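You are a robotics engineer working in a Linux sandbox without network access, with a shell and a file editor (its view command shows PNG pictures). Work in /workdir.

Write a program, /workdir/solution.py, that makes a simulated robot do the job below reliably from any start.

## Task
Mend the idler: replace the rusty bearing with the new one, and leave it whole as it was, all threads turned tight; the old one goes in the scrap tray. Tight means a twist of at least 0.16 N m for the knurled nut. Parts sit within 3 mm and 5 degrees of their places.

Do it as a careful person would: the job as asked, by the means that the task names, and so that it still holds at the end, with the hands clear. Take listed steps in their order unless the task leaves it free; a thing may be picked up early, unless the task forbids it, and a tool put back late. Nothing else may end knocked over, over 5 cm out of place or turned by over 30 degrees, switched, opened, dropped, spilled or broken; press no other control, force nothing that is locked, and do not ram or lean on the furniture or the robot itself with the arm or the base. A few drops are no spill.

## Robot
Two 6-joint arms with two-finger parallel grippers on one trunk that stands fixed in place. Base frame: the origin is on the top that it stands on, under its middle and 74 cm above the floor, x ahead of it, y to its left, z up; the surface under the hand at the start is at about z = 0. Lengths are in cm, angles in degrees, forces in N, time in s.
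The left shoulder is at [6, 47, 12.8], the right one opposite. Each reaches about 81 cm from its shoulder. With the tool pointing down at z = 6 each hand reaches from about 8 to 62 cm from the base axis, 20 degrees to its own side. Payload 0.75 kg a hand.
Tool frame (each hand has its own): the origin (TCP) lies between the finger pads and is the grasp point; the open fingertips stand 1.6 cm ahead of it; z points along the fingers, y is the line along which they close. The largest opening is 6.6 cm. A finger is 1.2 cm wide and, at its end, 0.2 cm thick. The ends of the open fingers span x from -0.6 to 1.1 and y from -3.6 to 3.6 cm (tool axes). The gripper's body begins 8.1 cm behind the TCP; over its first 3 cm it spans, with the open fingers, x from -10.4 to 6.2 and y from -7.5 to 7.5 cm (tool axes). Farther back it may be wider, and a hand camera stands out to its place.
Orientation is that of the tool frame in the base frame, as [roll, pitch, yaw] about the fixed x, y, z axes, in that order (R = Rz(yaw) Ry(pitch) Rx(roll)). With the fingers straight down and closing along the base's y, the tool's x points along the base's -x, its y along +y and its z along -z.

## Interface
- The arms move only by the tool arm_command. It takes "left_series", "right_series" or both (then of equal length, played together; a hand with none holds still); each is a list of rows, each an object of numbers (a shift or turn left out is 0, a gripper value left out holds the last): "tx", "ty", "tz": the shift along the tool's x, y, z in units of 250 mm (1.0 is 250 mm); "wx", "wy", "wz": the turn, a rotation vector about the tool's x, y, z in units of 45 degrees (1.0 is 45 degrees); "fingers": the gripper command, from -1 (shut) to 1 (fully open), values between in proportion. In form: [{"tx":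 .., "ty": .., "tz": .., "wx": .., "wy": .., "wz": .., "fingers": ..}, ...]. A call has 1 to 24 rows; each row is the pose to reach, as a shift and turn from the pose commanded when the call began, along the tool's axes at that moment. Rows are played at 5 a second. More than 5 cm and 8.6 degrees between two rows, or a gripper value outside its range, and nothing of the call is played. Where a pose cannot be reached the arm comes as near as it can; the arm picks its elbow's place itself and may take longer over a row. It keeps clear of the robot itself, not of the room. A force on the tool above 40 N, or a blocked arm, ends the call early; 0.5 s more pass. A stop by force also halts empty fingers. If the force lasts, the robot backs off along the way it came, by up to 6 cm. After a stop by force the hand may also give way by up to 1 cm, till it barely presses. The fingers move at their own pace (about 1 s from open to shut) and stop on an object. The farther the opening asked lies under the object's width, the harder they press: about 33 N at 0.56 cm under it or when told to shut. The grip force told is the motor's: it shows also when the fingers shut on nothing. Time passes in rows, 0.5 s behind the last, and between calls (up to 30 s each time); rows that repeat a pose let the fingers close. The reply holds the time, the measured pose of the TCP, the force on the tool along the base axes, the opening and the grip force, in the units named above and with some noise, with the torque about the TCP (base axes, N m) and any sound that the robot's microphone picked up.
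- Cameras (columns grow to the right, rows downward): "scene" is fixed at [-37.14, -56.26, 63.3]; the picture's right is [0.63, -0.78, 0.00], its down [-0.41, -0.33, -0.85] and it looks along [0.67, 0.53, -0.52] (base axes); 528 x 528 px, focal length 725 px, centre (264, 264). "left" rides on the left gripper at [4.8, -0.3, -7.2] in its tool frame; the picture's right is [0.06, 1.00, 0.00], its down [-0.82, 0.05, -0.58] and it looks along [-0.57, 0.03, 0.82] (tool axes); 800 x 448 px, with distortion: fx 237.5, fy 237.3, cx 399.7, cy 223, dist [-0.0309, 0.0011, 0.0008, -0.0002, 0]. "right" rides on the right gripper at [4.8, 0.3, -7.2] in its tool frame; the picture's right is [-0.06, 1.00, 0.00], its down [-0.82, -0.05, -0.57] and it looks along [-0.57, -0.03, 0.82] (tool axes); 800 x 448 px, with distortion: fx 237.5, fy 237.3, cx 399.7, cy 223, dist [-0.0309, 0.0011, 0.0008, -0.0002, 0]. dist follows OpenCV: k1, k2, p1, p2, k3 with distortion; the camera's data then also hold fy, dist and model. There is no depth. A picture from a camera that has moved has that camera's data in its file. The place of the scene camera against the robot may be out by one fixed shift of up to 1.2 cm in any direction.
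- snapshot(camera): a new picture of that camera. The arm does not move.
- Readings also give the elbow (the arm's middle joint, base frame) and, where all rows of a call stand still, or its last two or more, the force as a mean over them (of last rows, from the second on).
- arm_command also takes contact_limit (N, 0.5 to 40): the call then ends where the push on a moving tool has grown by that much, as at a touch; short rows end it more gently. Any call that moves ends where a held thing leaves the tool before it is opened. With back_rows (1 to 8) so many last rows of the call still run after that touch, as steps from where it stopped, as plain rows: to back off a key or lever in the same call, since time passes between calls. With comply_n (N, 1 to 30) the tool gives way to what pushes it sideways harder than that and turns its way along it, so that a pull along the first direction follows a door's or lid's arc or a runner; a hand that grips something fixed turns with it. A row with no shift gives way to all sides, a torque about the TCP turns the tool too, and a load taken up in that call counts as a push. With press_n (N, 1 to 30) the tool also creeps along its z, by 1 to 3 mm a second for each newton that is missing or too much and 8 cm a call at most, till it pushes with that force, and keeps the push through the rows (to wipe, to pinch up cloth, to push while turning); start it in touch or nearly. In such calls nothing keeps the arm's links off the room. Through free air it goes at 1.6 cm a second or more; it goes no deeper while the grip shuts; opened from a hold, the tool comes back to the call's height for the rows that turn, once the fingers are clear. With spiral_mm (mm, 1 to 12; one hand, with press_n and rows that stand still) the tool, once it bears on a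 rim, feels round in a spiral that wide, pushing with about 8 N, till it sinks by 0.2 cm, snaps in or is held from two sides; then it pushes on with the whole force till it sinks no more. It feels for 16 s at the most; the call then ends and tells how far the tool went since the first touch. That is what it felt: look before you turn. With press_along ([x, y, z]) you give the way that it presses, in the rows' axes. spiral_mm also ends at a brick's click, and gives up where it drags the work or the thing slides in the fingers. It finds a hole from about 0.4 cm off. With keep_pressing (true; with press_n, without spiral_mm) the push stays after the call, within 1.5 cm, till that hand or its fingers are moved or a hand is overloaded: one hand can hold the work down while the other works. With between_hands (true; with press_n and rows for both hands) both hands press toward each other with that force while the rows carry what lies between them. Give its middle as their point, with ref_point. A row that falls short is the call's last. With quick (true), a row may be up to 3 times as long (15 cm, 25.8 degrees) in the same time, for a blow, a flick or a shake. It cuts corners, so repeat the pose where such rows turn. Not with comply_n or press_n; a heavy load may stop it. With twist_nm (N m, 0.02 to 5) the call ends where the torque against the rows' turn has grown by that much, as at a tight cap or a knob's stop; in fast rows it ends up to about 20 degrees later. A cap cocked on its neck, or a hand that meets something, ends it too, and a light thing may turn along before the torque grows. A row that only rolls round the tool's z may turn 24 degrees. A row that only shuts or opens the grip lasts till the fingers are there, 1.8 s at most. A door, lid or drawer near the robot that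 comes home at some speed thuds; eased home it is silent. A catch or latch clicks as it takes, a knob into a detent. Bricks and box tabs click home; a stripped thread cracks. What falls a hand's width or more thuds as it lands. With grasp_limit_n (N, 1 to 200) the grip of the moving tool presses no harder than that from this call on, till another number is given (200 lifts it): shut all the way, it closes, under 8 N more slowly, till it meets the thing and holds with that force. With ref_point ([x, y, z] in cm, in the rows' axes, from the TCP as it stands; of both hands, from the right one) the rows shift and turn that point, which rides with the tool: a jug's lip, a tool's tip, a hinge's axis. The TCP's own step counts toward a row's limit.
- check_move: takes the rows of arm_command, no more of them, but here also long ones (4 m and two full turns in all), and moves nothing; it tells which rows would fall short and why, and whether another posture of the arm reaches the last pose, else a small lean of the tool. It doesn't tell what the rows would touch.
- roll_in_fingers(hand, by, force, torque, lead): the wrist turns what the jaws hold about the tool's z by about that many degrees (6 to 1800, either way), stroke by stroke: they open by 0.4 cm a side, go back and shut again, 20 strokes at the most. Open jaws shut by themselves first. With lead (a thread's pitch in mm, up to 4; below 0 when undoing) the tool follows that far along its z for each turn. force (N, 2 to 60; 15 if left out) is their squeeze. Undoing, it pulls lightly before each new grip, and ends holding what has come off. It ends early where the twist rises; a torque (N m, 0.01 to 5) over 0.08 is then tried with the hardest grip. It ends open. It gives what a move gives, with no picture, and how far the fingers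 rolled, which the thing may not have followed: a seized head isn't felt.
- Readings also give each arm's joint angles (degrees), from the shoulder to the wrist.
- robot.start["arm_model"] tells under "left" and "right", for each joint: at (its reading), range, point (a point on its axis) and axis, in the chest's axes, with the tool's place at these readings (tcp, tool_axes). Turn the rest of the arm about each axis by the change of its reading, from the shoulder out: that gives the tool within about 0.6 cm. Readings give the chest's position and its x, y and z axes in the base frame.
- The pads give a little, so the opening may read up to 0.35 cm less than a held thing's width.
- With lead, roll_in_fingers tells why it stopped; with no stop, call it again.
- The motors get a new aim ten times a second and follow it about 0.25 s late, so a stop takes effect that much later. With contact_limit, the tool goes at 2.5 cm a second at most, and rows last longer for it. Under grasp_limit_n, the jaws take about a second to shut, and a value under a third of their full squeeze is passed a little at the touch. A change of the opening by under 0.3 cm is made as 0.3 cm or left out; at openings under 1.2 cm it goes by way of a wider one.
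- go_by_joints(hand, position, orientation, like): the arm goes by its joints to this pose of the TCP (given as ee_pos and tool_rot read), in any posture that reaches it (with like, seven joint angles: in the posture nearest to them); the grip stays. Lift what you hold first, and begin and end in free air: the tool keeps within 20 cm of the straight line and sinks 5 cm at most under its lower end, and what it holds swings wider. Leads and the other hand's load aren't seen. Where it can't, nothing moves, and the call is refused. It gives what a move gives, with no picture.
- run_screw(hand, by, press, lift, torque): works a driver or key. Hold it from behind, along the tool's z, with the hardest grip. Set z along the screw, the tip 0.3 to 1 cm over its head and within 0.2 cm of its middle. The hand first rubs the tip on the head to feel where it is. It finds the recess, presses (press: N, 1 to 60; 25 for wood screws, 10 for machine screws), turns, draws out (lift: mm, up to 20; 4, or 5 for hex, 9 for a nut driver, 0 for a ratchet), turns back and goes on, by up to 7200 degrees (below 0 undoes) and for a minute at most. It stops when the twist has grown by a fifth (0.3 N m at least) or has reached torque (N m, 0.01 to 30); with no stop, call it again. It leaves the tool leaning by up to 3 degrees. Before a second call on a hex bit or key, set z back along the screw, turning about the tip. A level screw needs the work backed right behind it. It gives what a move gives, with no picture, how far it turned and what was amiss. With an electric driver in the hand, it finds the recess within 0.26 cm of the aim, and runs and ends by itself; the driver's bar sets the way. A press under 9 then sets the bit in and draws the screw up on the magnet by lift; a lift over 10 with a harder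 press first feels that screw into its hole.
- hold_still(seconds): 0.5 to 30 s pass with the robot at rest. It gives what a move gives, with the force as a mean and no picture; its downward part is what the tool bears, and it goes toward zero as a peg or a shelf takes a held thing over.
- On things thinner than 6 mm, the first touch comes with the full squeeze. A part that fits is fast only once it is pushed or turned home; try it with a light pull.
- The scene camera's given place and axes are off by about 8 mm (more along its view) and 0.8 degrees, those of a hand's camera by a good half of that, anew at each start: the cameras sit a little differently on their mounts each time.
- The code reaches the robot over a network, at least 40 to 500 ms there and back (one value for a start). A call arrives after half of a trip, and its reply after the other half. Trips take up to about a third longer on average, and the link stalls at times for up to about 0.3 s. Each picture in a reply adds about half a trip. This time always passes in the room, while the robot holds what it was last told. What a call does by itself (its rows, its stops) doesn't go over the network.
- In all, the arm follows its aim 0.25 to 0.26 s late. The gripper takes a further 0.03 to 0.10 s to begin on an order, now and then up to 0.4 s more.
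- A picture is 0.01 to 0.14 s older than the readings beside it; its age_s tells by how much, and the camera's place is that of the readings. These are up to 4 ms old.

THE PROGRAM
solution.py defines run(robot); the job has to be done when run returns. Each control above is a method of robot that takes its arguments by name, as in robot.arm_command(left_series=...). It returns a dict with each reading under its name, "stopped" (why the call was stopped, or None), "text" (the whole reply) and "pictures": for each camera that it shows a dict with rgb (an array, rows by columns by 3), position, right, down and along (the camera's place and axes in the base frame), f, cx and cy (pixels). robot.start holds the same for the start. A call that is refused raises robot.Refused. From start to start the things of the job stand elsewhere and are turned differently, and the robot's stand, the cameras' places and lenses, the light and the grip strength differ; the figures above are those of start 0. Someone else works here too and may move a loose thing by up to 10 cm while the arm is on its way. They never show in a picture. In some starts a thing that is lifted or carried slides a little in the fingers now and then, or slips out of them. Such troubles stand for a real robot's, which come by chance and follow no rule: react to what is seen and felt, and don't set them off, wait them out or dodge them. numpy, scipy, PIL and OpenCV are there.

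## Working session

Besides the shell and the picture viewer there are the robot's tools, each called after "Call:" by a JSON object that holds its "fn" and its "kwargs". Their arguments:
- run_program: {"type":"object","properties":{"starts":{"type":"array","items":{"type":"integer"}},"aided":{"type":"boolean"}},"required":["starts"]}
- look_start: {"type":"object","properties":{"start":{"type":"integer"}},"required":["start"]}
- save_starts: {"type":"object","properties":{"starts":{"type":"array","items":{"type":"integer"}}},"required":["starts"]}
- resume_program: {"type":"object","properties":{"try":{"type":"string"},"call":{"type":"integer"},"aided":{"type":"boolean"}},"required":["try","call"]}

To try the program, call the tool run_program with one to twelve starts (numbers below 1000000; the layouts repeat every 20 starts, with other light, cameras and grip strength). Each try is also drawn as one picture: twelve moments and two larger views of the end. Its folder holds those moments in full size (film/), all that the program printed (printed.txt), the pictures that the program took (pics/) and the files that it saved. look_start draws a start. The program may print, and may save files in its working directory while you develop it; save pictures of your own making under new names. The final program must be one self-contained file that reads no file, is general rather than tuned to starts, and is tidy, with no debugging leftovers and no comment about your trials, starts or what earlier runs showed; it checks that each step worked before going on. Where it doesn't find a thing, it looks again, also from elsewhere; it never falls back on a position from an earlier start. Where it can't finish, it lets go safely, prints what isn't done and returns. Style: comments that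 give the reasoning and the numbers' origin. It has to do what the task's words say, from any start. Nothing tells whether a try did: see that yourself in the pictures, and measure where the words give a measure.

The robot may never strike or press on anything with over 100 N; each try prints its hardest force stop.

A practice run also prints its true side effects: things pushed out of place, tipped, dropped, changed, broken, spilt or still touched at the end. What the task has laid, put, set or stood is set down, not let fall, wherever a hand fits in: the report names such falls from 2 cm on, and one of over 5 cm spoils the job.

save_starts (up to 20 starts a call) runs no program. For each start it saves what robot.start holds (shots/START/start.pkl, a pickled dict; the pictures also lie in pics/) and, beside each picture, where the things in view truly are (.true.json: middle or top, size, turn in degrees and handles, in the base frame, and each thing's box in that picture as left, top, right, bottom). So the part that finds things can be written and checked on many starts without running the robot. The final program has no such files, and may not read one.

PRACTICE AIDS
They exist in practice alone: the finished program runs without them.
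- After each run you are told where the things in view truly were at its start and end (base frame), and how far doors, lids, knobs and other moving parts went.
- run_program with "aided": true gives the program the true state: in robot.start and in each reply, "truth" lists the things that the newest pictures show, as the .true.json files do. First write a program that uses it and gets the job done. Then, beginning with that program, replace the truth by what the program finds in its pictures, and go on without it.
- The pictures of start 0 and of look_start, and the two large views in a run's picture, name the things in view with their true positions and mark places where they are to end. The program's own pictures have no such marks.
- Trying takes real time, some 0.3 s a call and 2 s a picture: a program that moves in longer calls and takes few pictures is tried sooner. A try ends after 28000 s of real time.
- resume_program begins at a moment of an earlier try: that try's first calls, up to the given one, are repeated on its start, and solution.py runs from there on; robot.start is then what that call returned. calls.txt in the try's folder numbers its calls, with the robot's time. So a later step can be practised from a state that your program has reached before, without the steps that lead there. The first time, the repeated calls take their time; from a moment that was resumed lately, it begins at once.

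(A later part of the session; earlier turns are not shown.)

```bash
cd /workdir && cat src/d_job.py
```

```text
# ------------------------------------------------------------------- the job

FULL_GRIP = 200  # lifts the limit: about 33 N


class Job:
    CELL, EXTENT = .5, 70  # the map of the table, centred on the robot

    def __init__(self, robot):
        self.robot = robot
        self.arms = {side: Arm(robot, side) for side in SHOULDER}
        self.main = self.helper = self.board = self.tray = None
        self.mounted = [OLD, STACK, NUT]
        self.lying = {}  # part's name: its last known pose off the shaft
        self.parts = {part.name: part for part in (NUT, STACK, OLD, NEW)}
        self.reserved = []
        cells = int(2 * self.EXTENT / self.CELL) + 1
        self.wood, self.paper = np.zeros((2, cells, cells), bool)
        self.leaflet = np.full((cells, cells), 99.)

    # Keeping clear

    def cell(self, P):
        index = np.round((np.asarray(P)[..., :2] + self.EXTENT) / self.CELL).astype(int).clip(0, len(self.wood) - 1)
        return index[..., 1], index[..., 0]

    def chart(self, picture, camera):
        """Adds a picture to the map of bare wood and of the leaflet's white card."""
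        tones, seen, _ = picture.plan(inv(camera), 0, self.EXTENT, self.CELL)
        self.wood |= seen & painted(tones, 'wood')
        self.paper |= seen & painted(tones, 'grey') & (tones[0] > -.3)
        card = cv2.morphologyEx(np.uint8(self.paper & ~self.wood), cv2.MORPH_CLOSE, np.ones((9, 9)))
        card = cv2.morphologyEx(card, cv2.MORPH_OPEN, np.ones((21, 21))) > 0
        if card.any():
            self.leaflet = (distance_transform_edt(~card) - distance_transform_edt(card)) * self.CELL

    def cylinders(self):
        """What stands on the plate, as (radius, from, to)."""
        return SHAFT + [(r, part.seat + a, part.seat + b) for part in self.mounted for r, a, b in part.solid]

    def obstacles(self, arm, but=None):
        """Rounded boxes as (frame, half length, half width, corner radius, top)."""
        boxes = [(np.eye(4), 0, 0, 6.5, 12), (np.eye(4), 0, 0, 3.5, 80)]  # the robot's post
        boxes += [(pose(None, at * [1, 1, 0]), 0, 0, 11, 14) for at in SHOULDER.values()]
        bracket = (arm if arm.anchor is not None else self.main).bracket()
        boxes += [(bracket, *PLATE[:2], 0, PLATE[2])] + [(bracket, 0, 0, r, top) for r, _, top in self.cylinders()]
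        if self.tray is not None:
            boxes.append((self.tray, *TRAY[:2], 0, TRAY[2]))
        if self.board is not None:
            boxes += [(self.board, *BOARD[:2], 0, BOARD[2]), (self.board, 0, 0, .6, 1.5)]  # and its peg
        for name, M in self.lying.items():
            if self.parts[name] not in (but, arm.part):
                boxes += [(pose(None, [*M[:2, 3], 0]), 0, 0, r, M[2, 3] + top) for r, _, top in self.parts[name].solid]
        return boxes

    def clearance(self, P, boxes):
        """Distance from each point to the nearest obstacle."""
        # The leaflet leans back by half its height; a third is counted on.
        least = np.where(P[:, 2] < 29, self.leaflet[self.cell(P)] + P[:, 2] / 3, 99)
        for frame, length, width, radius, top in boxes:
            beside = norm(np.maximum(np.abs(carry(inv(frame), P)[:, :2]) - [length, width], 0), axis=1) - radius
            least = np.minimum(least, np.maximum(beside, P[:, 2] - top))
        return least

    @staticmethod
    def hand(opening):
        """Points on the hand, from the fingertips: fingers, rail and both camera housings."""
        y = opening / 2
        half = [(x, y + out, z) for z, out, wide in ((0, .2, .5), (-1.5, 1, .9), (-3, 1.7, 1.4), (-6, 3.4, 2.2))
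                for x in (-wide, wide)]
        half += [(x, y, -9.6) for x in (-3, 0, 3) for y in (2.5, 5, 7.5)]
        half += [(x, y, z) for x, z in ((-10.8, -9.6), (-8.5, -9.6), (-6, -9.6), (4, -7.5), (6, -7.5)) for y in (.8, 2.4)]
        return np.vstack([half, np.multiply(half, [1, -1, 1])])

    def room(self, arm, poses):
        """The least clearance of the hand and what it holds over these poses."""
        P = self.hand(arm.opening)
        if arm.part:
            P = np.vstack([P] + [carry(arm.held, circle(k * arm.part.solid[0][0], 0, 10)[0]) for k in (.3, 1)])
        return self.clearance(np.vstack([carry(M, P) for M in poses]), self.obstacles(arm)).min()

    def go(self, arm, goal):
        """Up, across and down, no higher than it takes to clear everything."""
        start, step = arm.tool(), 1.5 if arm.part else 3
        for z in np.arange(max(start[2, 3], goal[2, 3]), 60, 1.):
            ends = [arm.leaned_in(at_height(M, z), -.4) for M in (start, goal)]
            if self.room(arm, arm.line(*ends, 1.5)) > 1 or z > 26:
                break
        stops = [start] + [M for M, end in zip(ends, (start, goal)) if z - end[2, 3] > .5] + [goal]
        arm.play([M for A, B in zip(stops, stops[1:]) for M in arm.line(A, B, step)])
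        if norm(gap(arm.tool(), goal)[:3]) > .8:
            arm.move(goal)
        if norm(gap(arm.tool(), goal)[:3]) > 2:
            raise Trouble(f'the {arm.side} arm did not get to {np.round(goal[:3, 3])}')

    def rest(self, arm):
        self.go(arm, pose(pointing_down(180), [30, SHOULDER[arm.side][1], 24]))

    # Looking

    def view(self, arm, place, back, height, swing=0):
        """Takes a picture from `back` beside a place and `height` above the table."""
        yaw = arm.heading(place) + swing
        for _ in range(60):
            # The fingers leave the picture free up to 25 degrees ahead of the tool's axis.
            turn = pointing_down(yaw, max(0, azimuth([height, back]) - 18))
            goal = pose(turn, [*place[:2], height] + rz(yaw) @ [back, 0, 0] - turn @ arm.lens()[:3, 3])
            if not arm.reaches(goal, 2.5):
                back += 1
            elif self.room(arm, [goal]) < 1.5:
                height += 1
            else:
                self.go(arm, goal)
                return arm.snap()
        raise Trouble(f'the {arm.side} hand has no view of {np.round(place)}')

    def sight(self, arm, moved=.03, needed=True):
        """Takes a picture and finds the bracket in it, wider afield if it has slid."""
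        picture, cylinders = arm.snap(), self.cylinders()
        if arm.part is STACK:
            z = (arm.tool() @ arm.held)[2, 3]
            cylinders += [(r, z + a, z + b) for r, a, b in STACK.solid]
        if not arm.sight(picture, cylinders, moved) and needed:
            M = inv(arm.camera()) @ arm.bracket()
            slab, _ = find_slab(picture, M, PLATE, 'green', 14, range(-24, 25, 3))
            if not arm.sight(picture, cylinders, 1., M @ slab):
                raise Trouble('the bracket is not where it was')
        return picture

    def spot_slab(self, picture, camera, near, size, colour, half):
        """Pose and score of the plate, the board or the tray around a place."""
        around, cell = pose(None, [*near[:2], 0]), .5 if half > 30 else .3
        M, _ = find_slab(picture, inv(camera) @ around, size, colour, half, range(0, 180, 12), cell)
        fine, score = find_slab(picture, inv(camera) @ around @ M, size, colour, 13, range(-8, 9, 2))
        return around @ M @ fine, score

    def seek_slab(self, arm, first, size, colour, name):
        """Looks for a slab at `first`, then all over this arm's side of the table."""
        side = np.sign(SHOULDER[arm.side][1])
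        for place in [first[:2, 3]] + [np.array([x, side * y]) for y in (30, 10) for x in (28, 12, 40)]:
            for _ in range(2):
                picture = self.view(arm, place, 9, 32)
                M, score = self.spot_slab(picture, arm.camera(), place, size, colour, 30)
                if score > .35 and norm(M[:2, 3] - place) < 7:
                    return picture, M
                if score < .2:
                    break
                place = M[:2, 3]
        raise Trouble(f'the {name} was not found')

    def calibrate(self, arm, first):
        """Three views of the bracket from different sides fix the arm's errors."""
        picture, arm.anchor = self.seek_slab(arm, first, PLATE, 'green', 'idler')
        good, fingers_seen = 0, False
        for swing in (None, 40, -40, 0, 20, -20):
            if swing is not None:
                picture = self.view(arm, arm.bracket()[:3, 3], 9, 26, swing)
            mount = None if fingers_seen else fit_fingers(picture, arm.mount, arm.opening)
            if mount is not None:
                arm.mount, fingers_seen = mount, True
            M = inv(arm.camera()) @ arm.bracket()
            start = M @ find_slab(picture, M, PLATE, 'green', 14, range(-8, 9, 2))[0]
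            if fingers_seen and arm.sight(picture, self.cylinders(), 0., start):
                good += 1
                if good > 1:
                    self.chart(picture, arm.camera())
            if good == 3:
                return
        raise Trouble(f'the {arm.side} hand could not be calibrated')

    def survey(self):
        """Finds the idler, the tray and the spare, and maps the table."""
        scene = Picture(self.robot.start['pictures']['scene'])
        idler, self.tray, self.board = (self.spot_slab(scene, scene.told, (25, 0), *slab, 50)[0]
                                        for slab in ((PLATE, 'green'), (TRAY, 'red'), (BOARD, 'brown')))
        self.helper, self.main = sorted(self.arms.values(), key=lambda arm: -norm(idler[:3, 3] - SHOULDER[arm.side]))
        self.main.anchor = idler
        for arm in self.helper, self.main:
            self.calibrate(arm, self.main.bracket())
            if arm is self.helper:
                self.main.anchor = arm.bracket()
            if arm is self.nearest(self.tray):
                picture, self.tray = self.seek_slab(arm, self.tray, TRAY, 'red', 'scrap tray')
            else:
                picture, self.board = self.seek_slab(arm, self.board, BOARD, 'brown', 'spares board')
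            self.chart(picture, arm.camera())
            self.chart(self.view(arm, np.array([16, SHOULDER[arm.side][1] / 3]), 6, 34), arm.camera())
            self.rest(arm)
        self.helper, self.main = sorted(self.arms.values(), key=lambda arm: -norm(arm.bracket()[:3, 3] - SHOULDER[arm.side]))
        self.lying[NEW.name] = self.board
        self.search(self.nearest(self.board), NEW)
        self.rest(self.nearest(self.board))

    def nearest(self, M):
        return self.arms['left' if M[1, 3] > 0 else 'right']

    def spot(self, picture, camera, part, near, half):
        """The pose of a part that lies anyhow within `half` of a place, or None."""
        around, top, fits = pose(None, [*near[:2], .4]), part.solid[-1][2], []
        axes = [np.eye(3)] + [rz(yaw) @ ry(30) for yaw in range(0, 360, 90) if part is not STACK]
        for blob in find_blobs(picture, inv(camera) @ around, part, half):
            place = carry(around, blob)
            if self.leaflet[self.cell(place)] < -2:
                continue
            for axis in axes:
                guess = pose(axis, place + [0, 0, top]) @ pose(None, [0, 0, -top])
                slant = 1 if part is STACK else 15
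                M, share = fit_part(picture, part, inv(camera) @ guess, (1, 1, .5, slant, slant, .01), .6)
                if -1.2 < (camera @ M)[2, 3] < 2:
                    fits.append((share, camera @ M))
        share, M = max(fits, key=lambda fit: fit[0], default=(0, None))
        return M if share > (.4 if part is STACK else .68) else None

    def search(self, arm, part):
        """Looks for a part where it was last known, then in a ring around that."""
        near = self.lying[part.name][:3, 3]
        looks = [(near, 24, 0), (near, 20, 50), (near, 20, -50)]
        looks += [(near + rz(yaw) @ [reach, 0, 0], 24, 0) for reach in (12, 24) for yaw in range(0, 360, 60)]
        for place, height, swing in looks:
            if not 18 < norm(place[:2] - SHOULDER[arm.side][:2]) < 72 or self.leaflet[self.cell(place)] < -3:
                continue
            M = self.spot(self.view(arm, place, 6, height, swing), arm.camera(), part, place, 16)
            if M is not None:
                self.lying[part.name] = M
                return M
        raise Trouble(f'the {part.name} was not found')

    def refit(self, picture, camera, part, M, search=.6):
        """Fits a part whose axis is known. Gives its pose and whether it is there."""
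        M, share = fit_part(picture, part, inv(camera) @ M, (1, 1, .4, .3, .3, .01), search)
        return camera @ M, share

    def examine(self, arm, part):
        """A ring seen face-on doesn't show its slant, so it is viewed from two sides,
        and the axis that suits both pictures is taken. Gives None if it has gone."""
        M, views, top = self.lying[part.name], [], part.solid[-1][2]
        face = carry(M, [0, 0, top])
        for swing in (-45, 45):
            views.append((self.view(arm, face, 7, 13, swing), arm.camera()))
        options = [pose(None, face - [0, 0, top])]
        for picture, camera in views:
            for axis in [np.eye(3)] + [rz(yaw) @ ry(30) for yaw in range(0, 360, 90)]:
                guess = pose(axis, face) @ pose(None, [0, 0, -top])
                options.append(camera @ fit_part(picture, part, inv(camera) @ guess, (1, 1, .5, 15, 15, .01), .8)[0])
        scores = []
        for k, option in enumerate(options):
            fits = [self.refit(*view, part, option, .8) for view in views]
            scores.append((np.mean([share for _, share in fits]) + .06 * (k == 0), k, fits[-1][0]))
        share, _, M = max(scores)
        return M if share > .55 else None

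    def measure_held(self, arm, picture=None):
        """Where the part sits in the hand. The jaws centre it and square it along
        their y; it can slide along x and z and swing about y."""
        picture = picture or arm.snap()
        blind, picture.blind = picture.blind, np.zeros_like(picture.blind)
        M, share = fit_part(picture, arm.part, inv(arm.lens()) @ arm.held, (.5, .05, .4, .7, 6, .01), .5)
        picture.blind = blind
        if share > .35:
            arm.held = arm.lens() @ M
        return share > .35

    # Picking up and setting down

    def grip_pose(self, arm, part, M, yaw, tilt=0., aside=0.):
        """The tool's pose to grip a part at M, its axis `aside` from the fingertips' middle."""
        place = carry(M, [0, 0, part.grip])
        if lean(M) > 8:
            place = carry(M, [0, 0, part.solid[0][2] / 2]) - [0, 0, .05]
        return pose(pointing_down(yaw, tilt), place + rz(yaw) @ [aside, 0, 0])

    def best_yaw(self, arm, part, poses, opening):
        """Of these tool poses the one with most room, and then with the least roll."""
        boxes, P = self.obstacles(arm, part), self.hand(opening)

        def worth(M):
            room = self.clearance(carry(M, P), boxes)
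            return (np.minimum(room, 2.5).mean() * 8 + min(room.min(), 1.5)
                    - abs(arm.joints_for(M)[5]) / 150 - lean(M) / 5 - 9 * (abs(arm.joints_for(M)[5]) > 150))

        return max((arm.leaned_in(M, 1.5) for M in poses), key=worth)

    def pick(self, arm, part, aside=0., tilt=0.):
        """Picks a part off the table, and looks again at each stage: it may get moved."""
        opening = part.width + 1.6
        for _ in range(6):
            arm.release(opening)
            M = self.search(arm, part)
            if part is not STACK:
                M = self.examine(arm, part)
                if M is None:
                    continue
            self.lying[part.name] = M
            yaws = arm.heading(M[:3, 3]) + np.arange(-150, 151, 15)
            if lean(M) > 8:  # it leans on something: close along the line it rocks on
                yaws = azimuth(M[:2, 2]) + np.array([0, 180])
            elif tilt:
                yaws = [arm.heading(M[:3, 3])]
            grasp = self.best_yaw(arm, part, [self.grip_pose(arm, part, M, yaw, tilt, aside) for yaw in yaws], opening)
            offset = grasp[:3, 3] - M[:3, 3]
            self.go(arm, arm.leaned_in(raised(grasp, 5)))
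            for height in (5, 2.4, 0, 0):
                goal = arm.leaned_in(raised(grasp, height))
                arm.move(goal, .6)
                if height < 3:
                    arm.settle(goal, .06, .12 if height == 0 else .3)
                M, share = self.refit(arm.snap(), arm.camera(), part, M, .8 if height else .3)
                grasp = pose(grasp[:3, :3], M[:3, 3] + offset)
                if share < .35 or (height == 0 and norm(gap(arm.tool(), grasp)[:3]) < .15):
                    break
            if share >= .35 and arm.grip(part, 30):
                arm.held = self.in_jaws(arm, M)
                arm.load = 3.6 * (part is STACK)
                arm.move(arm.leaned_in(raised(arm.tool(), 2)), .5)
                if self.measure_held(arm):
                    return
                self.lay(arm, M)
            arm.release(opening)
            arm.move(arm.leaned_in(raised(arm.tool(), 4)))
        raise Trouble(f'the {part.name} could not be picked up')

    @staticmethod
    def in_jaws(arm, M):
        """The pose in the hand of a part that was at M when the jaws shut on it."""
        D = inv(arm.tool()) @ M
        return pose(np.diag([1., -1, -1]) @ ry(azimuth([-D[2, 2], D[0, 2]])), D[:3, 3] * [1, 0, 1])

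    def holding_at(self, arm, place, yaw):
        """The tool's pose that holds the part upright with its underside at `place`."""
        return pose(rz(yaw), place) @ inv(arm.held)

    def lay(self, arm, M):
        """Sets the held part down at a place, lowering it until the table bears it."""
        part, place = arm.part, M[:3, 3]
        self.lying[part.name] = pose(None, place)
        poses = [self.holding_at(arm, place, yaw) for yaw in arm.heading(place) + np.arange(-150, 151, 15)]
        if lean(arm.held) > 8 and part is not STACK:  # askew in the hand: it is left to tip flat
            poses = [pose(pointing_down(azimuth(M[:2, 0])), M[:3, 3]) for M in poses]
        goal = self.best_yaw(arm, part, poses, part.width + 1)
        rim = np.vstack([carry(arm.held, circle(part.solid[0][0], 0, 12)[0]), [0, 0, 0]])
        goal = raised(goal, place[2] - carry(goal, rim)[:, 2].min())
        self.go(arm, arm.leaned_in(raised(goal, 2.5)))
        arm.move(raised(goal, .8), .5)
        if not arm.lower(raised(goal, -1.5)):
            raise Trouble(f'nothing bears the {part.name}')
        self.let_go(arm, part.width + 1)
        arm.move(arm.leaned_in(raised(arm.tool(), 3.5)), .7)

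    def let_go(self, arm, width):
        """Takes the push off the hand first, so that it doesn't jump as the jaws open."""
        arm.load = 0.
        arm.way[1:3] = 0
        arm.send([arm.q + arm.lag(arm.q, arm.way)] * 2)
        arm.release(width)

    def free_place(self, radius, arms):
        """A patch of bare wood, handy to the idler, that these arms reach."""
        bare = cv2.morphologyEx(np.uint8(self.wood), cv2.MORPH_CLOSE, np.ones((7, 7)))  # knots are wood too
        P = np.array([[x, y, 0] for x in np.arange(0, 50.) for y in np.arange(-45, 45.)])
        boxes = self.obstacles(self.main) + [(M, 0, 0, r, 9) for M, r in self.reserved]
        room = np.minimum(distance_transform_edt(bare)[self.cell(P)] * self.CELL, self.clearance(P, [(*b[:4], 99) for b in boxes]))
        from_shaft = norm(P - self.main.bracket()[:3, 3], axis=1)
        cost = 10 * np.maximum(radius - room, 0) + np.maximum(radius + 3 - room, 0) + np.abs(from_shaft - 17) / 4
        for arm in arms:
            reach = norm(P[:, :2] - SHOULDER[arm.side][:2], axis=1)
            limit = 54 if arm is self.main else 60
            cost += 5 * np.maximum(reach - limit, 0) + np.maximum(reach - 46, 0) / 3 + np.maximum(28 - reach, 0)
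        return pose(None, P[cost.argmin()])

    # Work at the shaft

    def shaft_pose(self, arm, z, aside=0., yaw=None, tilt=0.):
        """The tool's pose with the fingertips at height z round the shaft."""
        yaw = azimuth(arm.tool()[:2, 0]) if yaw is None else yaw
        return pose(pointing_down(yaw, tilt), arm.on_shaft(z)[:3, 3] + rz(yaw) @ [aside, 0, 0])

    def reach_down(self, arm, part, aside, yaw, tilt=0.):
        """Brings the open jaws down the shaft to a part and shuts them on it."""
        z = part.seat + part.grip
        arm.release(part.width + 1.4)
        self.go(arm, self.shaft_pose(arm, 13, aside, yaw, tilt))
        self.sight(arm, .1)
        arm.settle(self.shaft_pose(arm, 13, aside, yaw, tilt), .1, .4)
        if z < 9:
            arm.move(self.shaft_pose(arm, z + 2.5, aside, yaw, tilt))
            self.sight(arm, needed=False)
        arm.move(self.shaft_pose(arm, z, aside, yaw, tilt), .4)
        self.sight(arm, needed=False)
        arm.settle(self.shaft_pose(arm, z, aside, yaw, tilt), .06, .1)
        if not arm.grip(part, FULL_GRIP):
            raise Trouble(f'the jaws missed the {part.name}')
        arm.held = self.in_jaws(arm, arm.on_shaft(part.seat))

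    def height_on_shaft(self, arm, picture, part, z):
        """The height of a part's underside on the shaft, or None if it isn't seen there."""
        picture.blind[:] = 0
        fits = [fit_part(picture, part, inv(arm.camera()) @ arm.on_shaft(z + dz), (.04, .04, .3, .5, .5, .01))
                for dz in (0, -.3, .3)]
        M, share = max(fits, key=lambda fit: fit[1])
        return (arm.camera() @ M)[2, 3] if share > .35 else None

    def regrip_nut(self, arm, z, roll, aside, newtons):
        """Winds the open jaws back to `roll` and takes the nut anew. Gives its height."""
        arm.release(4)
        arm.settle(self.shaft_pose(arm, z + NUT.grip, TIP[0]), .1, .2)
        arm.roll(roll - arm.q[5])
        seen = self.height_on_shaft(arm, self.sight(arm, .05), NUT, z)
        z = z if seen is None else seen
        arm.settle(self.shaft_pose(arm, z + NUT.grip, aside), .07, .15)
        if not arm.grip(NUT, newtons):
            raise Trouble('the jaws missed the nut')
        arm.held = self.in_jaws(arm, arm.on_shaft(z))
        return z

    def nut_is_free(self, arm):
        """Pulls lightly: a nut that is off its thread comes up with the hand."""
        start = arm.tool()
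        arm.play([raised(start, dz) for dz in (.1, .2, .3, .38)], free=False)
        free = arm.tool()[2, 3] - start[2, 3] > .24
        if not free:
            arm.play([start], free=False)
        return free

    def unscrew(self):
        arm, z = self.main, NUT.seat
        self.reach_down(arm, NUT, 0, arm.heading(arm.bracket()[:3, 3]))
        arm.roll(-50, 3)
        for _ in range(14):
            z = self.regrip_nut(arm, z, ROLL_LIMIT, TIP[0] - .05, 18)
            arm.roll(-2 * ROLL_LIMIT)
            z += .115
            if z > 10.7 and self.nut_is_free(arm):
                break
        else:
            raise Trouble('the nut does not come off')
        self.mounted.remove(NUT)
        arm.move(arm.leaned_in(raised(arm.tool(), 1.2), -.4), .4)
        self.measure_held(arm)
        self.lay(arm, self.free_place(4.5, [arm]))

    def stack_tilt(self):
        """How far the hand has to lean to lift the pulley clear of the stud."""
        arm = self.main
        top = self.shaft_pose(arm, STUD_TOP + STACK.grip + 1.5, 0, arm.heading(arm.bracket()[:3, 3]))
        return round(lean(arm.leaned_in(top, .8)))

    def shaft_yaw(self, arm, tilt=0.):
        """The pulley hides all of the plate but its ends, so the camera goes over one."""
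        heading = arm.heading(arm.bracket()[:3, 3])
        return heading if tilt else heading + wrap(2 * (azimuth(arm.bracket()[:2, 0]) - heading)) / 2

    def lift_stack(self):
        arm, tilt = self.main, self.stack_tilt()
        self.reach_down(arm, STACK, .1, self.shaft_yaw(arm, tilt), tilt)
        self.mounted.remove(STACK)
        arm.load = 3.6
        self.slide(arm, STUD_TOP + 1.2, 0)
        self.measure_held(arm)
        self.lay(arm, self.free_place(7, [arm]))

    def slide(self, arm, z, wiggle):
        """Moves the held part along the shaft to height z. Twisting to and fro turns
        most of a tight fit's drag sideways, so the loose bracket stays on the table."""
        yaw, push = azimuth(arm.tool()[:2, 0]), np.zeros(6)
        now = (arm.tool() @ arm.held)[2, 3]
        for _ in range(16):
            if abs(z - now) < .12:
                break
            to = now + np.clip(z - now, -1.2, 1.2)
            angles = np.r_[np.tile([.5, 1, .5, 0, -.5, -1, -.5, 0], 2), 0, 0] * wiggle if wiggle else np.zeros(5)
            heights = now + (to - now) * np.minimum(np.arange(1, len(angles) + 1) / (len(angles) - 1), 1)
            path = [arm.joints_for(self.holding_at(arm, arm.on_shaft(h)[:3, 3], yaw)) for h in heights]
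            arm.way = np.sign(path[-1] - path[0]) * (np.abs(path[-1] - path[0]) > .05)
            arm.send([q + arm.lag(q, arm.way) + push + [0, 0, 0, 0, 0, angle] for q, angle in zip(path, angles)], quick=True)
            push += .5 * (path[-1] - arm.q) * [1, 1, 1, 1, 1, 0]
            before, now = now, (arm.tool() @ arm.held)[2, 3]
            self.sight(arm, .05, needed=False)
            if abs(now - before) < .1 and abs(z - now) < .5:
                break
        return now

    def pull_bearing(self):
        arm = self.main
        self.reach_down(arm, OLD, .15, arm.heading(arm.bracket()[:3, 3]))
        self.mounted.remove(OLD)
        self.slide(arm, STUD_TOP + .6, 40)
        arm.move(arm.leaned_in(raised(arm.tool(), .8), -.4), .4)
        self.measure_held(arm)

    def reaches_table(self, arm, M):
        return norm(M[:2, 3] - SHOULDER[arm.side][:2]) < 56

    def scrap(self):
        arm = self.main
        if not self.reaches_table(arm, self.tray):
            self.lay(arm, self.reserved.pop()[0])
            self.rest(arm)
            arm = self.helper
            self.pick(arm, OLD)
        _, self.tray = self.seek_slab(arm, self.tray, TRAY, 'red', 'scrap tray')
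        self.lay(arm, raised(self.tray, .4))
        if arm is self.helper:
            self.rest(arm)

    def bring_spare(self):
        self.reserved = [(self.free_place(5, self.arms.values()), 4)]
        if not self.reaches_table(self.main, self.lying[NEW.name]):
            self.pick(self.helper, NEW)
            self.lay(self.helper, self.reserved.pop()[0])
            self.rest(self.helper)

    def pick_upright(self, arm, part, aside, tilt=0.):
        for _ in range(4):
            self.pick(arm, part, aside, tilt)
            if abs(lean(arm.held) - tilt) < 3:
                return
            self.lay(arm, self.free_place(part.solid[0][0] + 3, [arm]))
        raise Trouble(f'the {part.name} does not sit straight in the jaws')

    def hover(self, arm, z, yaw):
        """Holds the part exactly over the shaft, its underside at height z."""
        for _ in range(4):
            self.measure_held(arm, self.sight(arm, .03, needed=False))
            goal = self.holding_at(arm, arm.on_shaft(z)[:3, 3], yaw)
            if norm(gap(arm.tool(), goal)[:2]) < .04:
                return
            arm.settle(goal, .03, .15)

    def seat(self, part):
        arm, tilt = self.main, self.stack_tilt() * (part is STACK)
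        self.pick_upright(arm, part, .28, tilt)
        yaw = self.shaft_yaw(arm, tilt) if part is STACK else arm.heading(arm.bracket()[:3, 3])
        self.go(arm, self.holding_at(arm, arm.on_shaft(STUD_TOP + 1.2)[:3, 3], yaw))
        del self.lying[part.name]
        self.sight(arm, .1, needed=False)
        arm.move(self.holding_at(arm, arm.on_shaft(STUD_TOP + .4)[:3, 3], yaw), .4)
        self.hover(arm, STUD_TOP + .3, yaw)
        arm.move(self.holding_at(arm, arm.on_shaft(SHAFT_STEP + .4)[:3, 3], yaw), .25, free=False)
        self.hover(arm, SHAFT_STEP + .35, yaw)
        arm.lower(self.holding_at(arm, arm.on_shaft(SHAFT_STEP - 1)[:3, 3], yaw))
        self.slide(arm, part.seat - .2, 0 if part is STACK else 30)
        self.let_go(arm, part.width + 1.2)
        self.mounted.append(part)
        arm.move(self.shaft_pose(arm, 13, .28, None, tilt))
        self.sight(arm, .1)

    def screw_on(self):
        arm = self.main
        self.pick_upright(arm, NUT, TIP[0] - .05)
        yaw = arm.heading(arm.bracket()[:3, 3]) + 160
        self.go(arm, self.holding_at(arm, arm.on_shaft(STUD_TOP + 1)[:3, 3], yaw))
        del self.lying[NUT.name]
        self.sight(arm, .1)
        self.hover(arm, STUD_TOP + .4, yaw)
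        arm.lower(self.holding_at(arm, arm.on_shaft(STUD_TOP - .8)[:3, 3], yaw), .1, .15)
        arm.roll(2 * ROLL_LIMIT, 15, twist_nm=.12)
        if self.nut_is_free(arm):
            raise Trouble('the thread did not take')
        self.mounted.append(NUT)
        z = STUD_TOP - .15
        for _ in range(12):
            z = self.regrip_nut(arm, z, -ROLL_LIMIT, TIP[0] - .05, 18)
            if arm.roll(2 * ROLL_LIMIT, 20 if z > 10.3 else 14, twist_nm=.1) < 300:
                break
            z -= .115
        self.regrip_nut(arm, NUT.seat, -20, 0, FULL_GRIP)
        for _ in range(20):
            arm.roll(4, 2)
            if abs(arm.twist) > .3:
                break
        self.let_go(arm, 4.5)
        arm.move(arm.leaned_in(raised(arm.tool(), 2.5)))
        self.rest(arm)

    def steps(self):
        return [('survey', self.survey), ('spare', self.bring_spare), ('unscrew', self.unscrew), ('stack off', self.lift_stack),
                ('pull', self.pull_bearing), ('scrap', self.scrap), ('new on', lambda: self.seat(NEW)),
                ('stack on', lambda: self.seat(STACK)), ('nut on', self.screw_on)]
```

```bash
cd /workdir && cat dev/build.py dev/traced.py dev/harness.py dev/base.py dev/pm.py dev/tr.sh && ls runs && du -sh runs && df -h /workdir | tail -1
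```

```text
import sys,pickle,os
# build.py [final] | [resume=TRY:STEP] [until=STEP] [verbose]
opt=dict((a.split('=')+[''])[:2] for a in sys.argv[1:])
s=''.join(open(f'/workdir/src/{f}.py').read() for f in ('a_geo','b_vis','c_arm','d_job'))
if 'final' not in opt:
    res=None
    if 'resume' in opt:
        t,st=opt['resume'].split(':'); res=('/workdir/runs/'+t,st.replace('_',' '))
        print('call',pickle.load(open(f'{res[0]}/ck_{st}.pkl','rb'))['n'])
    s+=f"\nRESUME={res!r}; UNTIL={opt.get('until','').replace('_',' ')!r}; VERBOSE={'verbose' in opt}\n"
    s+=open('/workdir/dev/traced.py').read()+open('/workdir/dev/harness.py').read()
    if 'extra' in opt: s+=open('/workdir/dev/'+opt['extra']).read()
open('/workdir/solution.py','w').write(s); compile(s,'solution.py','exec')
HEADS='calibrate search examine pick lay reach_down regrip_nut slide hover let_go'
LINES='go spot_slab spot measure_held free_place height_on_shaft nut_is_free best_yaw'


# ======================= DEV HARNESS =======================
import pickle, traceback, sys, functools
np.set_printoptions(precision=2, suppress=True, linewidth=220)
class Proxy:
    def __init__(s, robot, n=0):
        s.r, s.n, s.start, s.Refused, s.truth, s.t = robot, n, robot.start, robot.Refused, {}, 0
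        s.note(robot.start)
    def note(s, r):
        s.t = r.get('t', s.t); s.last = r
        for t in r.get('truth') or []:
            if 'centre' in t: s.truth[t['name']] = dict(t, n=s.n)
    def __getattr__(s, k):
        f = getattr(s.r, k)
        def g(**kw):
            r = f(**kw); s.n += 1; s.note(r); return r
        return g
TRACE = open('trace.txt', 'w'); LOG = []; CALLS = []; DEPTH = [0]; PX = [None]; JOB = [None]
def trace(*a):
    print(f'{PX[0].n:4d} {PX[0].t:6.1f} ' + '  ' * DEPTH[0], *a, file=TRACE, flush=True)
def brief(v):
    if isinstance(v, Arm): return v.side
    if isinstance(v, Part): return v.name
    if isinstance(v, Picture): return 'pic'
    if isinstance(v, np.ndarray): return f'{v[:3,3]}/{lean(v):.1f}' if v.shape == (4, 4) else str(v)
    if isinstance(v, (float, np.floating)): return f'{v:.2f}'
    if isinstance(v, tuple) and len(v) < 4: return '(' + ','.join(map(brief, v)) + ')'
    if isinstance(v, (list, type({}.values()))): return f'[{len(v)}]'
    return str(v)[:60]
def tipof(a):
    B = a.bracket()[:3, 3] if a.anchor is not None else 0
    return f'tip {a.tool()[:3,3]-B} lean {lean(a.tool()):.1f} q5 {a.q[5]:.0f} open {a.opening:.2f} Mz {a.twist:.2f}' + (f' part {(a.tool()@a.held)[:3,3]-B}/{lean(a.tool()@a.held):.1f}' if a.part and a.held is not None else '') + (f' STOP {a.stopped}' if a.stopped else '')
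def traced(cls, name, head=False):
    f = getattr(cls, name)
    @functools.wraps(f)
    def g(self, *a, **k):
        arm = self if isinstance(self, Arm) else next((x for x in a if isinstance(x, Arm)), None)
        args = ', '.join([brief(x) for x in a] + [f'{n}={brief(v)}' for n, v in k.items()])
        if head: trace(f'> {name}({args})')
        DEPTH[0] += 1
        try: r = f(self, *a, **k)
        finally: DEPTH[0] -= 1
        trace(f'< {name}' if head else f'{name}({args})', '=', brief(r), tipof(arm) if arm else '', f'held {brief(arm.held)}' if name == 'measure_held' else '')
        return r
    setattr(cls, name, g)
for n in 'settle lower roll grip release move'.split(): traced(Arm, n)
for n in HEADS.split(): traced(Job, n, True)
for n in LINES.split(): traced(Job, n)
_snap, _call, _sight = Arm.snap, Arm.call, Arm.sight
SEEN = {}
def snap(self):
    p = _snap(self); P = PX[0]
    LOG.append(dict(n=P.n, side=self.side, cam=self.camera(), tool=self.tool(), B=None if self.anchor is None else self.bracket(), open=self.opening, mount=self.mount, lens=self.lens(), held=self.held, part=self.part and self.part.name, truth=P.last.get('truth'), fn=sys._getframe(1).f_code.co_name + '/' + sys._getframe(2).f_code.co_name))
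    for k, t in P.truth.items():
        if t['n'] == P.n and 'leaflet' not in k:
            v = (t['centre'], t['tilt'], t['yaw'] if 'brack' in k or 'nut' in k else 0)
            if SEEN.get(k) != v: SEEN[k] = v; trace('      TRUE', k, *v)
    return p
def call(self, rows, **kw):
    try: _call(self, rows, **kw)
    finally:
        r = PX[0].last; h = self.side
        CALLS.append(dict(n=PX[0].n, side=h, q=self.q, qc=self.command, way=self.way.copy(), F=r.get(h + '_mean force', r[h + '_force']), M=r[h + '_wrist_torque'], load=self.load, part=self.part and self.part.name))
        if self.stopped: trace('STOPPED', self.stopped, 'F', r[h + '_force'])
        for l in r['text'].split('\n'):
            if any(w in l.lower() for w in ('sound', 'thud', 'click', 'crack', 'heard')): trace('SOUND', l[:150])
        if VERBOSE and self.part: trace('   .', tipof(self), 'F', np.array(r.get(h + '_mean force', r[h + '_force'])))
def sight(self, *a, **k):
    b = inv(self.bracket()) @ self.tool(); r = _sight(self, *a, **k); d = (inv(self.bracket()) @ self.tool())[:3, 3] - b[:3, 3]
    trace('sighted', r, 'shift', d)
    if LOG: LOG[-1].update(cam=self.camera(), tool=self.tool(), B=self.bracket(), mount=self.mount, lens=self.lens())
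    return r
Arm.snap, Arm.call, Arm.sight = snap, call, sight
def dump(job):
    d = dict(job.__dict__); d.pop('robot'); arms = d.pop('arms')
    enc = lambda v: ('part', v.name) if isinstance(v, Part) else ('arm', v.side) if isinstance(v, Arm) else ('list', [enc(x) for x in v]) if isinstance(v, list) else ('raw', v)
    d.pop('parts', None)
    return dict(n=PX[0].n, job={k: enc(v) for k, v in d.items()}, arms={h: {k: enc(v) for k, v in a.__dict__.items() if k != 'robot'} for h, a in arms.items()})
def restore(robot, S):
    ini = Arm.__init__; Arm.__init__ = lambda s, r, h: None
    job = Job(robot); Arm.__init__ = ini
    dec = lambda e: job.parts[e[1]] if e[0] == 'part' else job.arms[e[1]] if e[0] == 'arm' else [dec(x) for x in e[1]] if e[0] == 'list' else e[1]
    for h, a in job.arms.items(): a.__dict__.update({k: dec(v) for k, v in S['arms'][h].items()}, robot=robot)
    job.__dict__.update({k: dec(v) for k, v in S['job'].items()})
    return job
def run(robot):
    S = pickle.load(open(RESUME[0] + '/ck_' + RESUME[1].replace(' ', '_') + '.pkl', 'rb')) if RESUME else None
    P = PX[0] = Proxy(robot, S['n'] if S else 0)
    job = JOB[0] = restore(P, S) if S else Job(P)
    steps = job.steps()
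    if S: steps = steps[[n for n, _ in steps].index(RESUME[1]):]
    try:
        for name, step in steps:
            pickle.dump(dump(job), open('ck_' + name.replace(' ', '_') + '.pkl', 'wb'))
            trace('=====', name); print(f'{name}@{P.n}', end=' ')
            step()
            if name == UNTIL: break
        print('DONE', P.n, P.t)
    except Exception as e:
        trace(traceback.format_exc()); print('FAILED', P.n, repr(e))
    pickle.dump(dict(pics=LOG, calls=CALLS), open('log.pkl', 'wb'))
import pickle,sys,glob
exec(open('/workdir/src/a_geo.py').read()); exec(open('/workdir/src/b_vis.py').read())
np.set_printoptions(precision=2,suppress=True,linewidth=200)
def load(f): return pickle.load(open(f'/workdir/runs/{f}/log.pkl','rb'))
def pic_of(l):
    p=Picture(l['p'])
    if 'mount' in l: p.blank_fingers(l['mount'],l['open'])
    return p
def tru(l,name):
    for t in l['truth'] or []:
        if name in t['name'] and 'centre' in t: return t
def draw(p,M,part,half=60,sc=3,txt=''):
    P,_=outline(p,M,part); uv=p.project(carry(M,P)); c=p.project(carry(M,[[0,0,part.solid[-1][2]/2]]))[0]
    A=np.array([[sc,0,sc*(half-c[0])],[0,sc,sc*(half-c[1])]],float)
    im=cv2.warpAffine(np.uint8(p.image[...,::-1]).copy(),A,(int(2*half*sc),)*2,flags=cv2.INTER_CUBIC)
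    for u in uv@A[:,:2].T+A[:,2]: cv2.circle(im,tuple(np.int32(u*16)),12,(0,255,0),-1,cv2.LINE_AA,4)
    cv2.putText(im,txt,(3,14),0,.45,(0,255,255),1); return im
def montage(ims,cols,out):
    while len(ims)%cols: ims.append(ims[0]*0)
    cv2.imwrite(out,np.vstack([np.hstack(ims[i:i+cols]) for i in range(0,len(ims),cols)]))
import json; exec(open("/workdir/dev/names.py").read())
def logpic(run,l,mask=True):
    f=picfile(run,l["n"])
    d=json.load(open(f+'.json')); d['rgb']=cv2.imread(f+'.png')[...,::-1].copy(); p=Picture(d)
    if mask: p.blank_fingers(l['mount'],l['open'])
    return p
def pics(run): return {l['n']:l for l in load(run)['pics']}
import sys,cv2,numpy as np,glob
# pm.py out scale cols box run:n ...
out,sc,cols,box=sys.argv[1],float(sys.argv[2]),int(sys.argv[3]),sys.argv[4]
ims=[]; exec(open('/workdir/dev/names.py').read())
for a in sys.argv[5:]:
    if ':' in a: run,a=a.split(':')
    im=cv2.imread(picfile(run,int(a))+'.png')
    if box!='-':
        x0,y0,x1,y1=map(int,box.split(',')); im=im[y0:y1,x0:x1]
    im=cv2.resize(im,None,fx=sc,fy=sc,interpolation=cv2.INTER_CUBIC if sc>=1 else cv2.INTER_AREA)
    cv2.putText(im,f"{run} {a}",(3,14),0,.45,(0,255,255),1); ims.append(im)
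while len(ims)%cols: ims.append(ims[0]*0)
cv2.imwrite(out,np.vstack([np.hstack(ims[i:i+cols]) for i in range(0,len(ims),cols)]))
#!/bin/bash
# tr.sh run from to [exclude-regex] [width]
awk -v a=$2 -v b=$3 '$1+0>=a && $1+0<=b' /workdir/runs/$1/trace.txt | sed -E 's/ +/ /g; s/^ //; s/^([0-9]+) [0-9.]+ /\1 /; s/= None //; s/lean /l/; s/(right|left), //; s/\[ /[/g; s/ \]/]/g; s/(settle|move|go)\([^)]*\)/\1/' | grep -vE "> |release|best_yaw|${4:-NOTHING}" | cut -c1-${5:-150}
002_start0
003_start0
003_start8
004_start1
004_start10
004_start11
004_start12
004_start15
004_start18
004_start3
004_start6
005_start0
005_start5
006_start0
007_start0
008_start0
009_start0
010_start0
011_start1
012_start1
013_start1
014_start1
015_start1
016_start0
016_start10
016_start13
016_start14
016_start16
016_start17
016_start18
016_start19
016_start2
016_start5
016_start7
016_start9
017_start1
017_start2
1.6G	runs
/dev/vda        252G  3.4G   78G   5% /
```

```bash
cd /workdir && ls runs/017_start2 | head -30; cat runs/017_start2/printed.txt | head -40; head -30 runs/017_start2/calls.txt
```

```text
calls.txt
ck_new_on.pkl
ck_nut_on.pkl
ck_pull.pkl
ck_scrap.pkl
ck_spare.pkl
ck_stack_off.pkl
ck_stack_on.pkl
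ck_survey.pkl
ck_unscrew.pkl
film
film.png
log.pkl
pics
printed.txt
solution.py
trace.txt
survey@0 spare@25 unscrew@61 stack off@181 pull@228 scrap@261 new on@278 stack on@350 nut on@425 DONE 550 921.0
1 5.3 s arm_command
2 5.4 s snapshot
3 9.8 s arm_command
4 9.9 s snapshot
5 14.6 s arm_command
6 14.7 s snapshot
7 19.6 s arm_command
8 19.7 s snapshot
9 23.2 s arm_command
10 23.4 s snapshot
11 27.3 s arm_command
12 31.2 s arm_command
13 31.3 s snapshot
14 35.8 s arm_command
15 36.0 s snapshot
16 40.4 s arm_command
17 40.5 s snapshot
18 44.5 s arm_command
19 44.6 s snapshot
20 47.5 s arm_command
21 47.6 s snapshot
22 51.8 s arm_command
23 55.2 s arm_command
24 55.4 s snapshot
25 59.1 s arm_command
26 60.8 s arm_command
27 64.4 s arm_command
28 64.6 s snapshot
29 69.8 s arm_command
30 69.9 s snapshot
```

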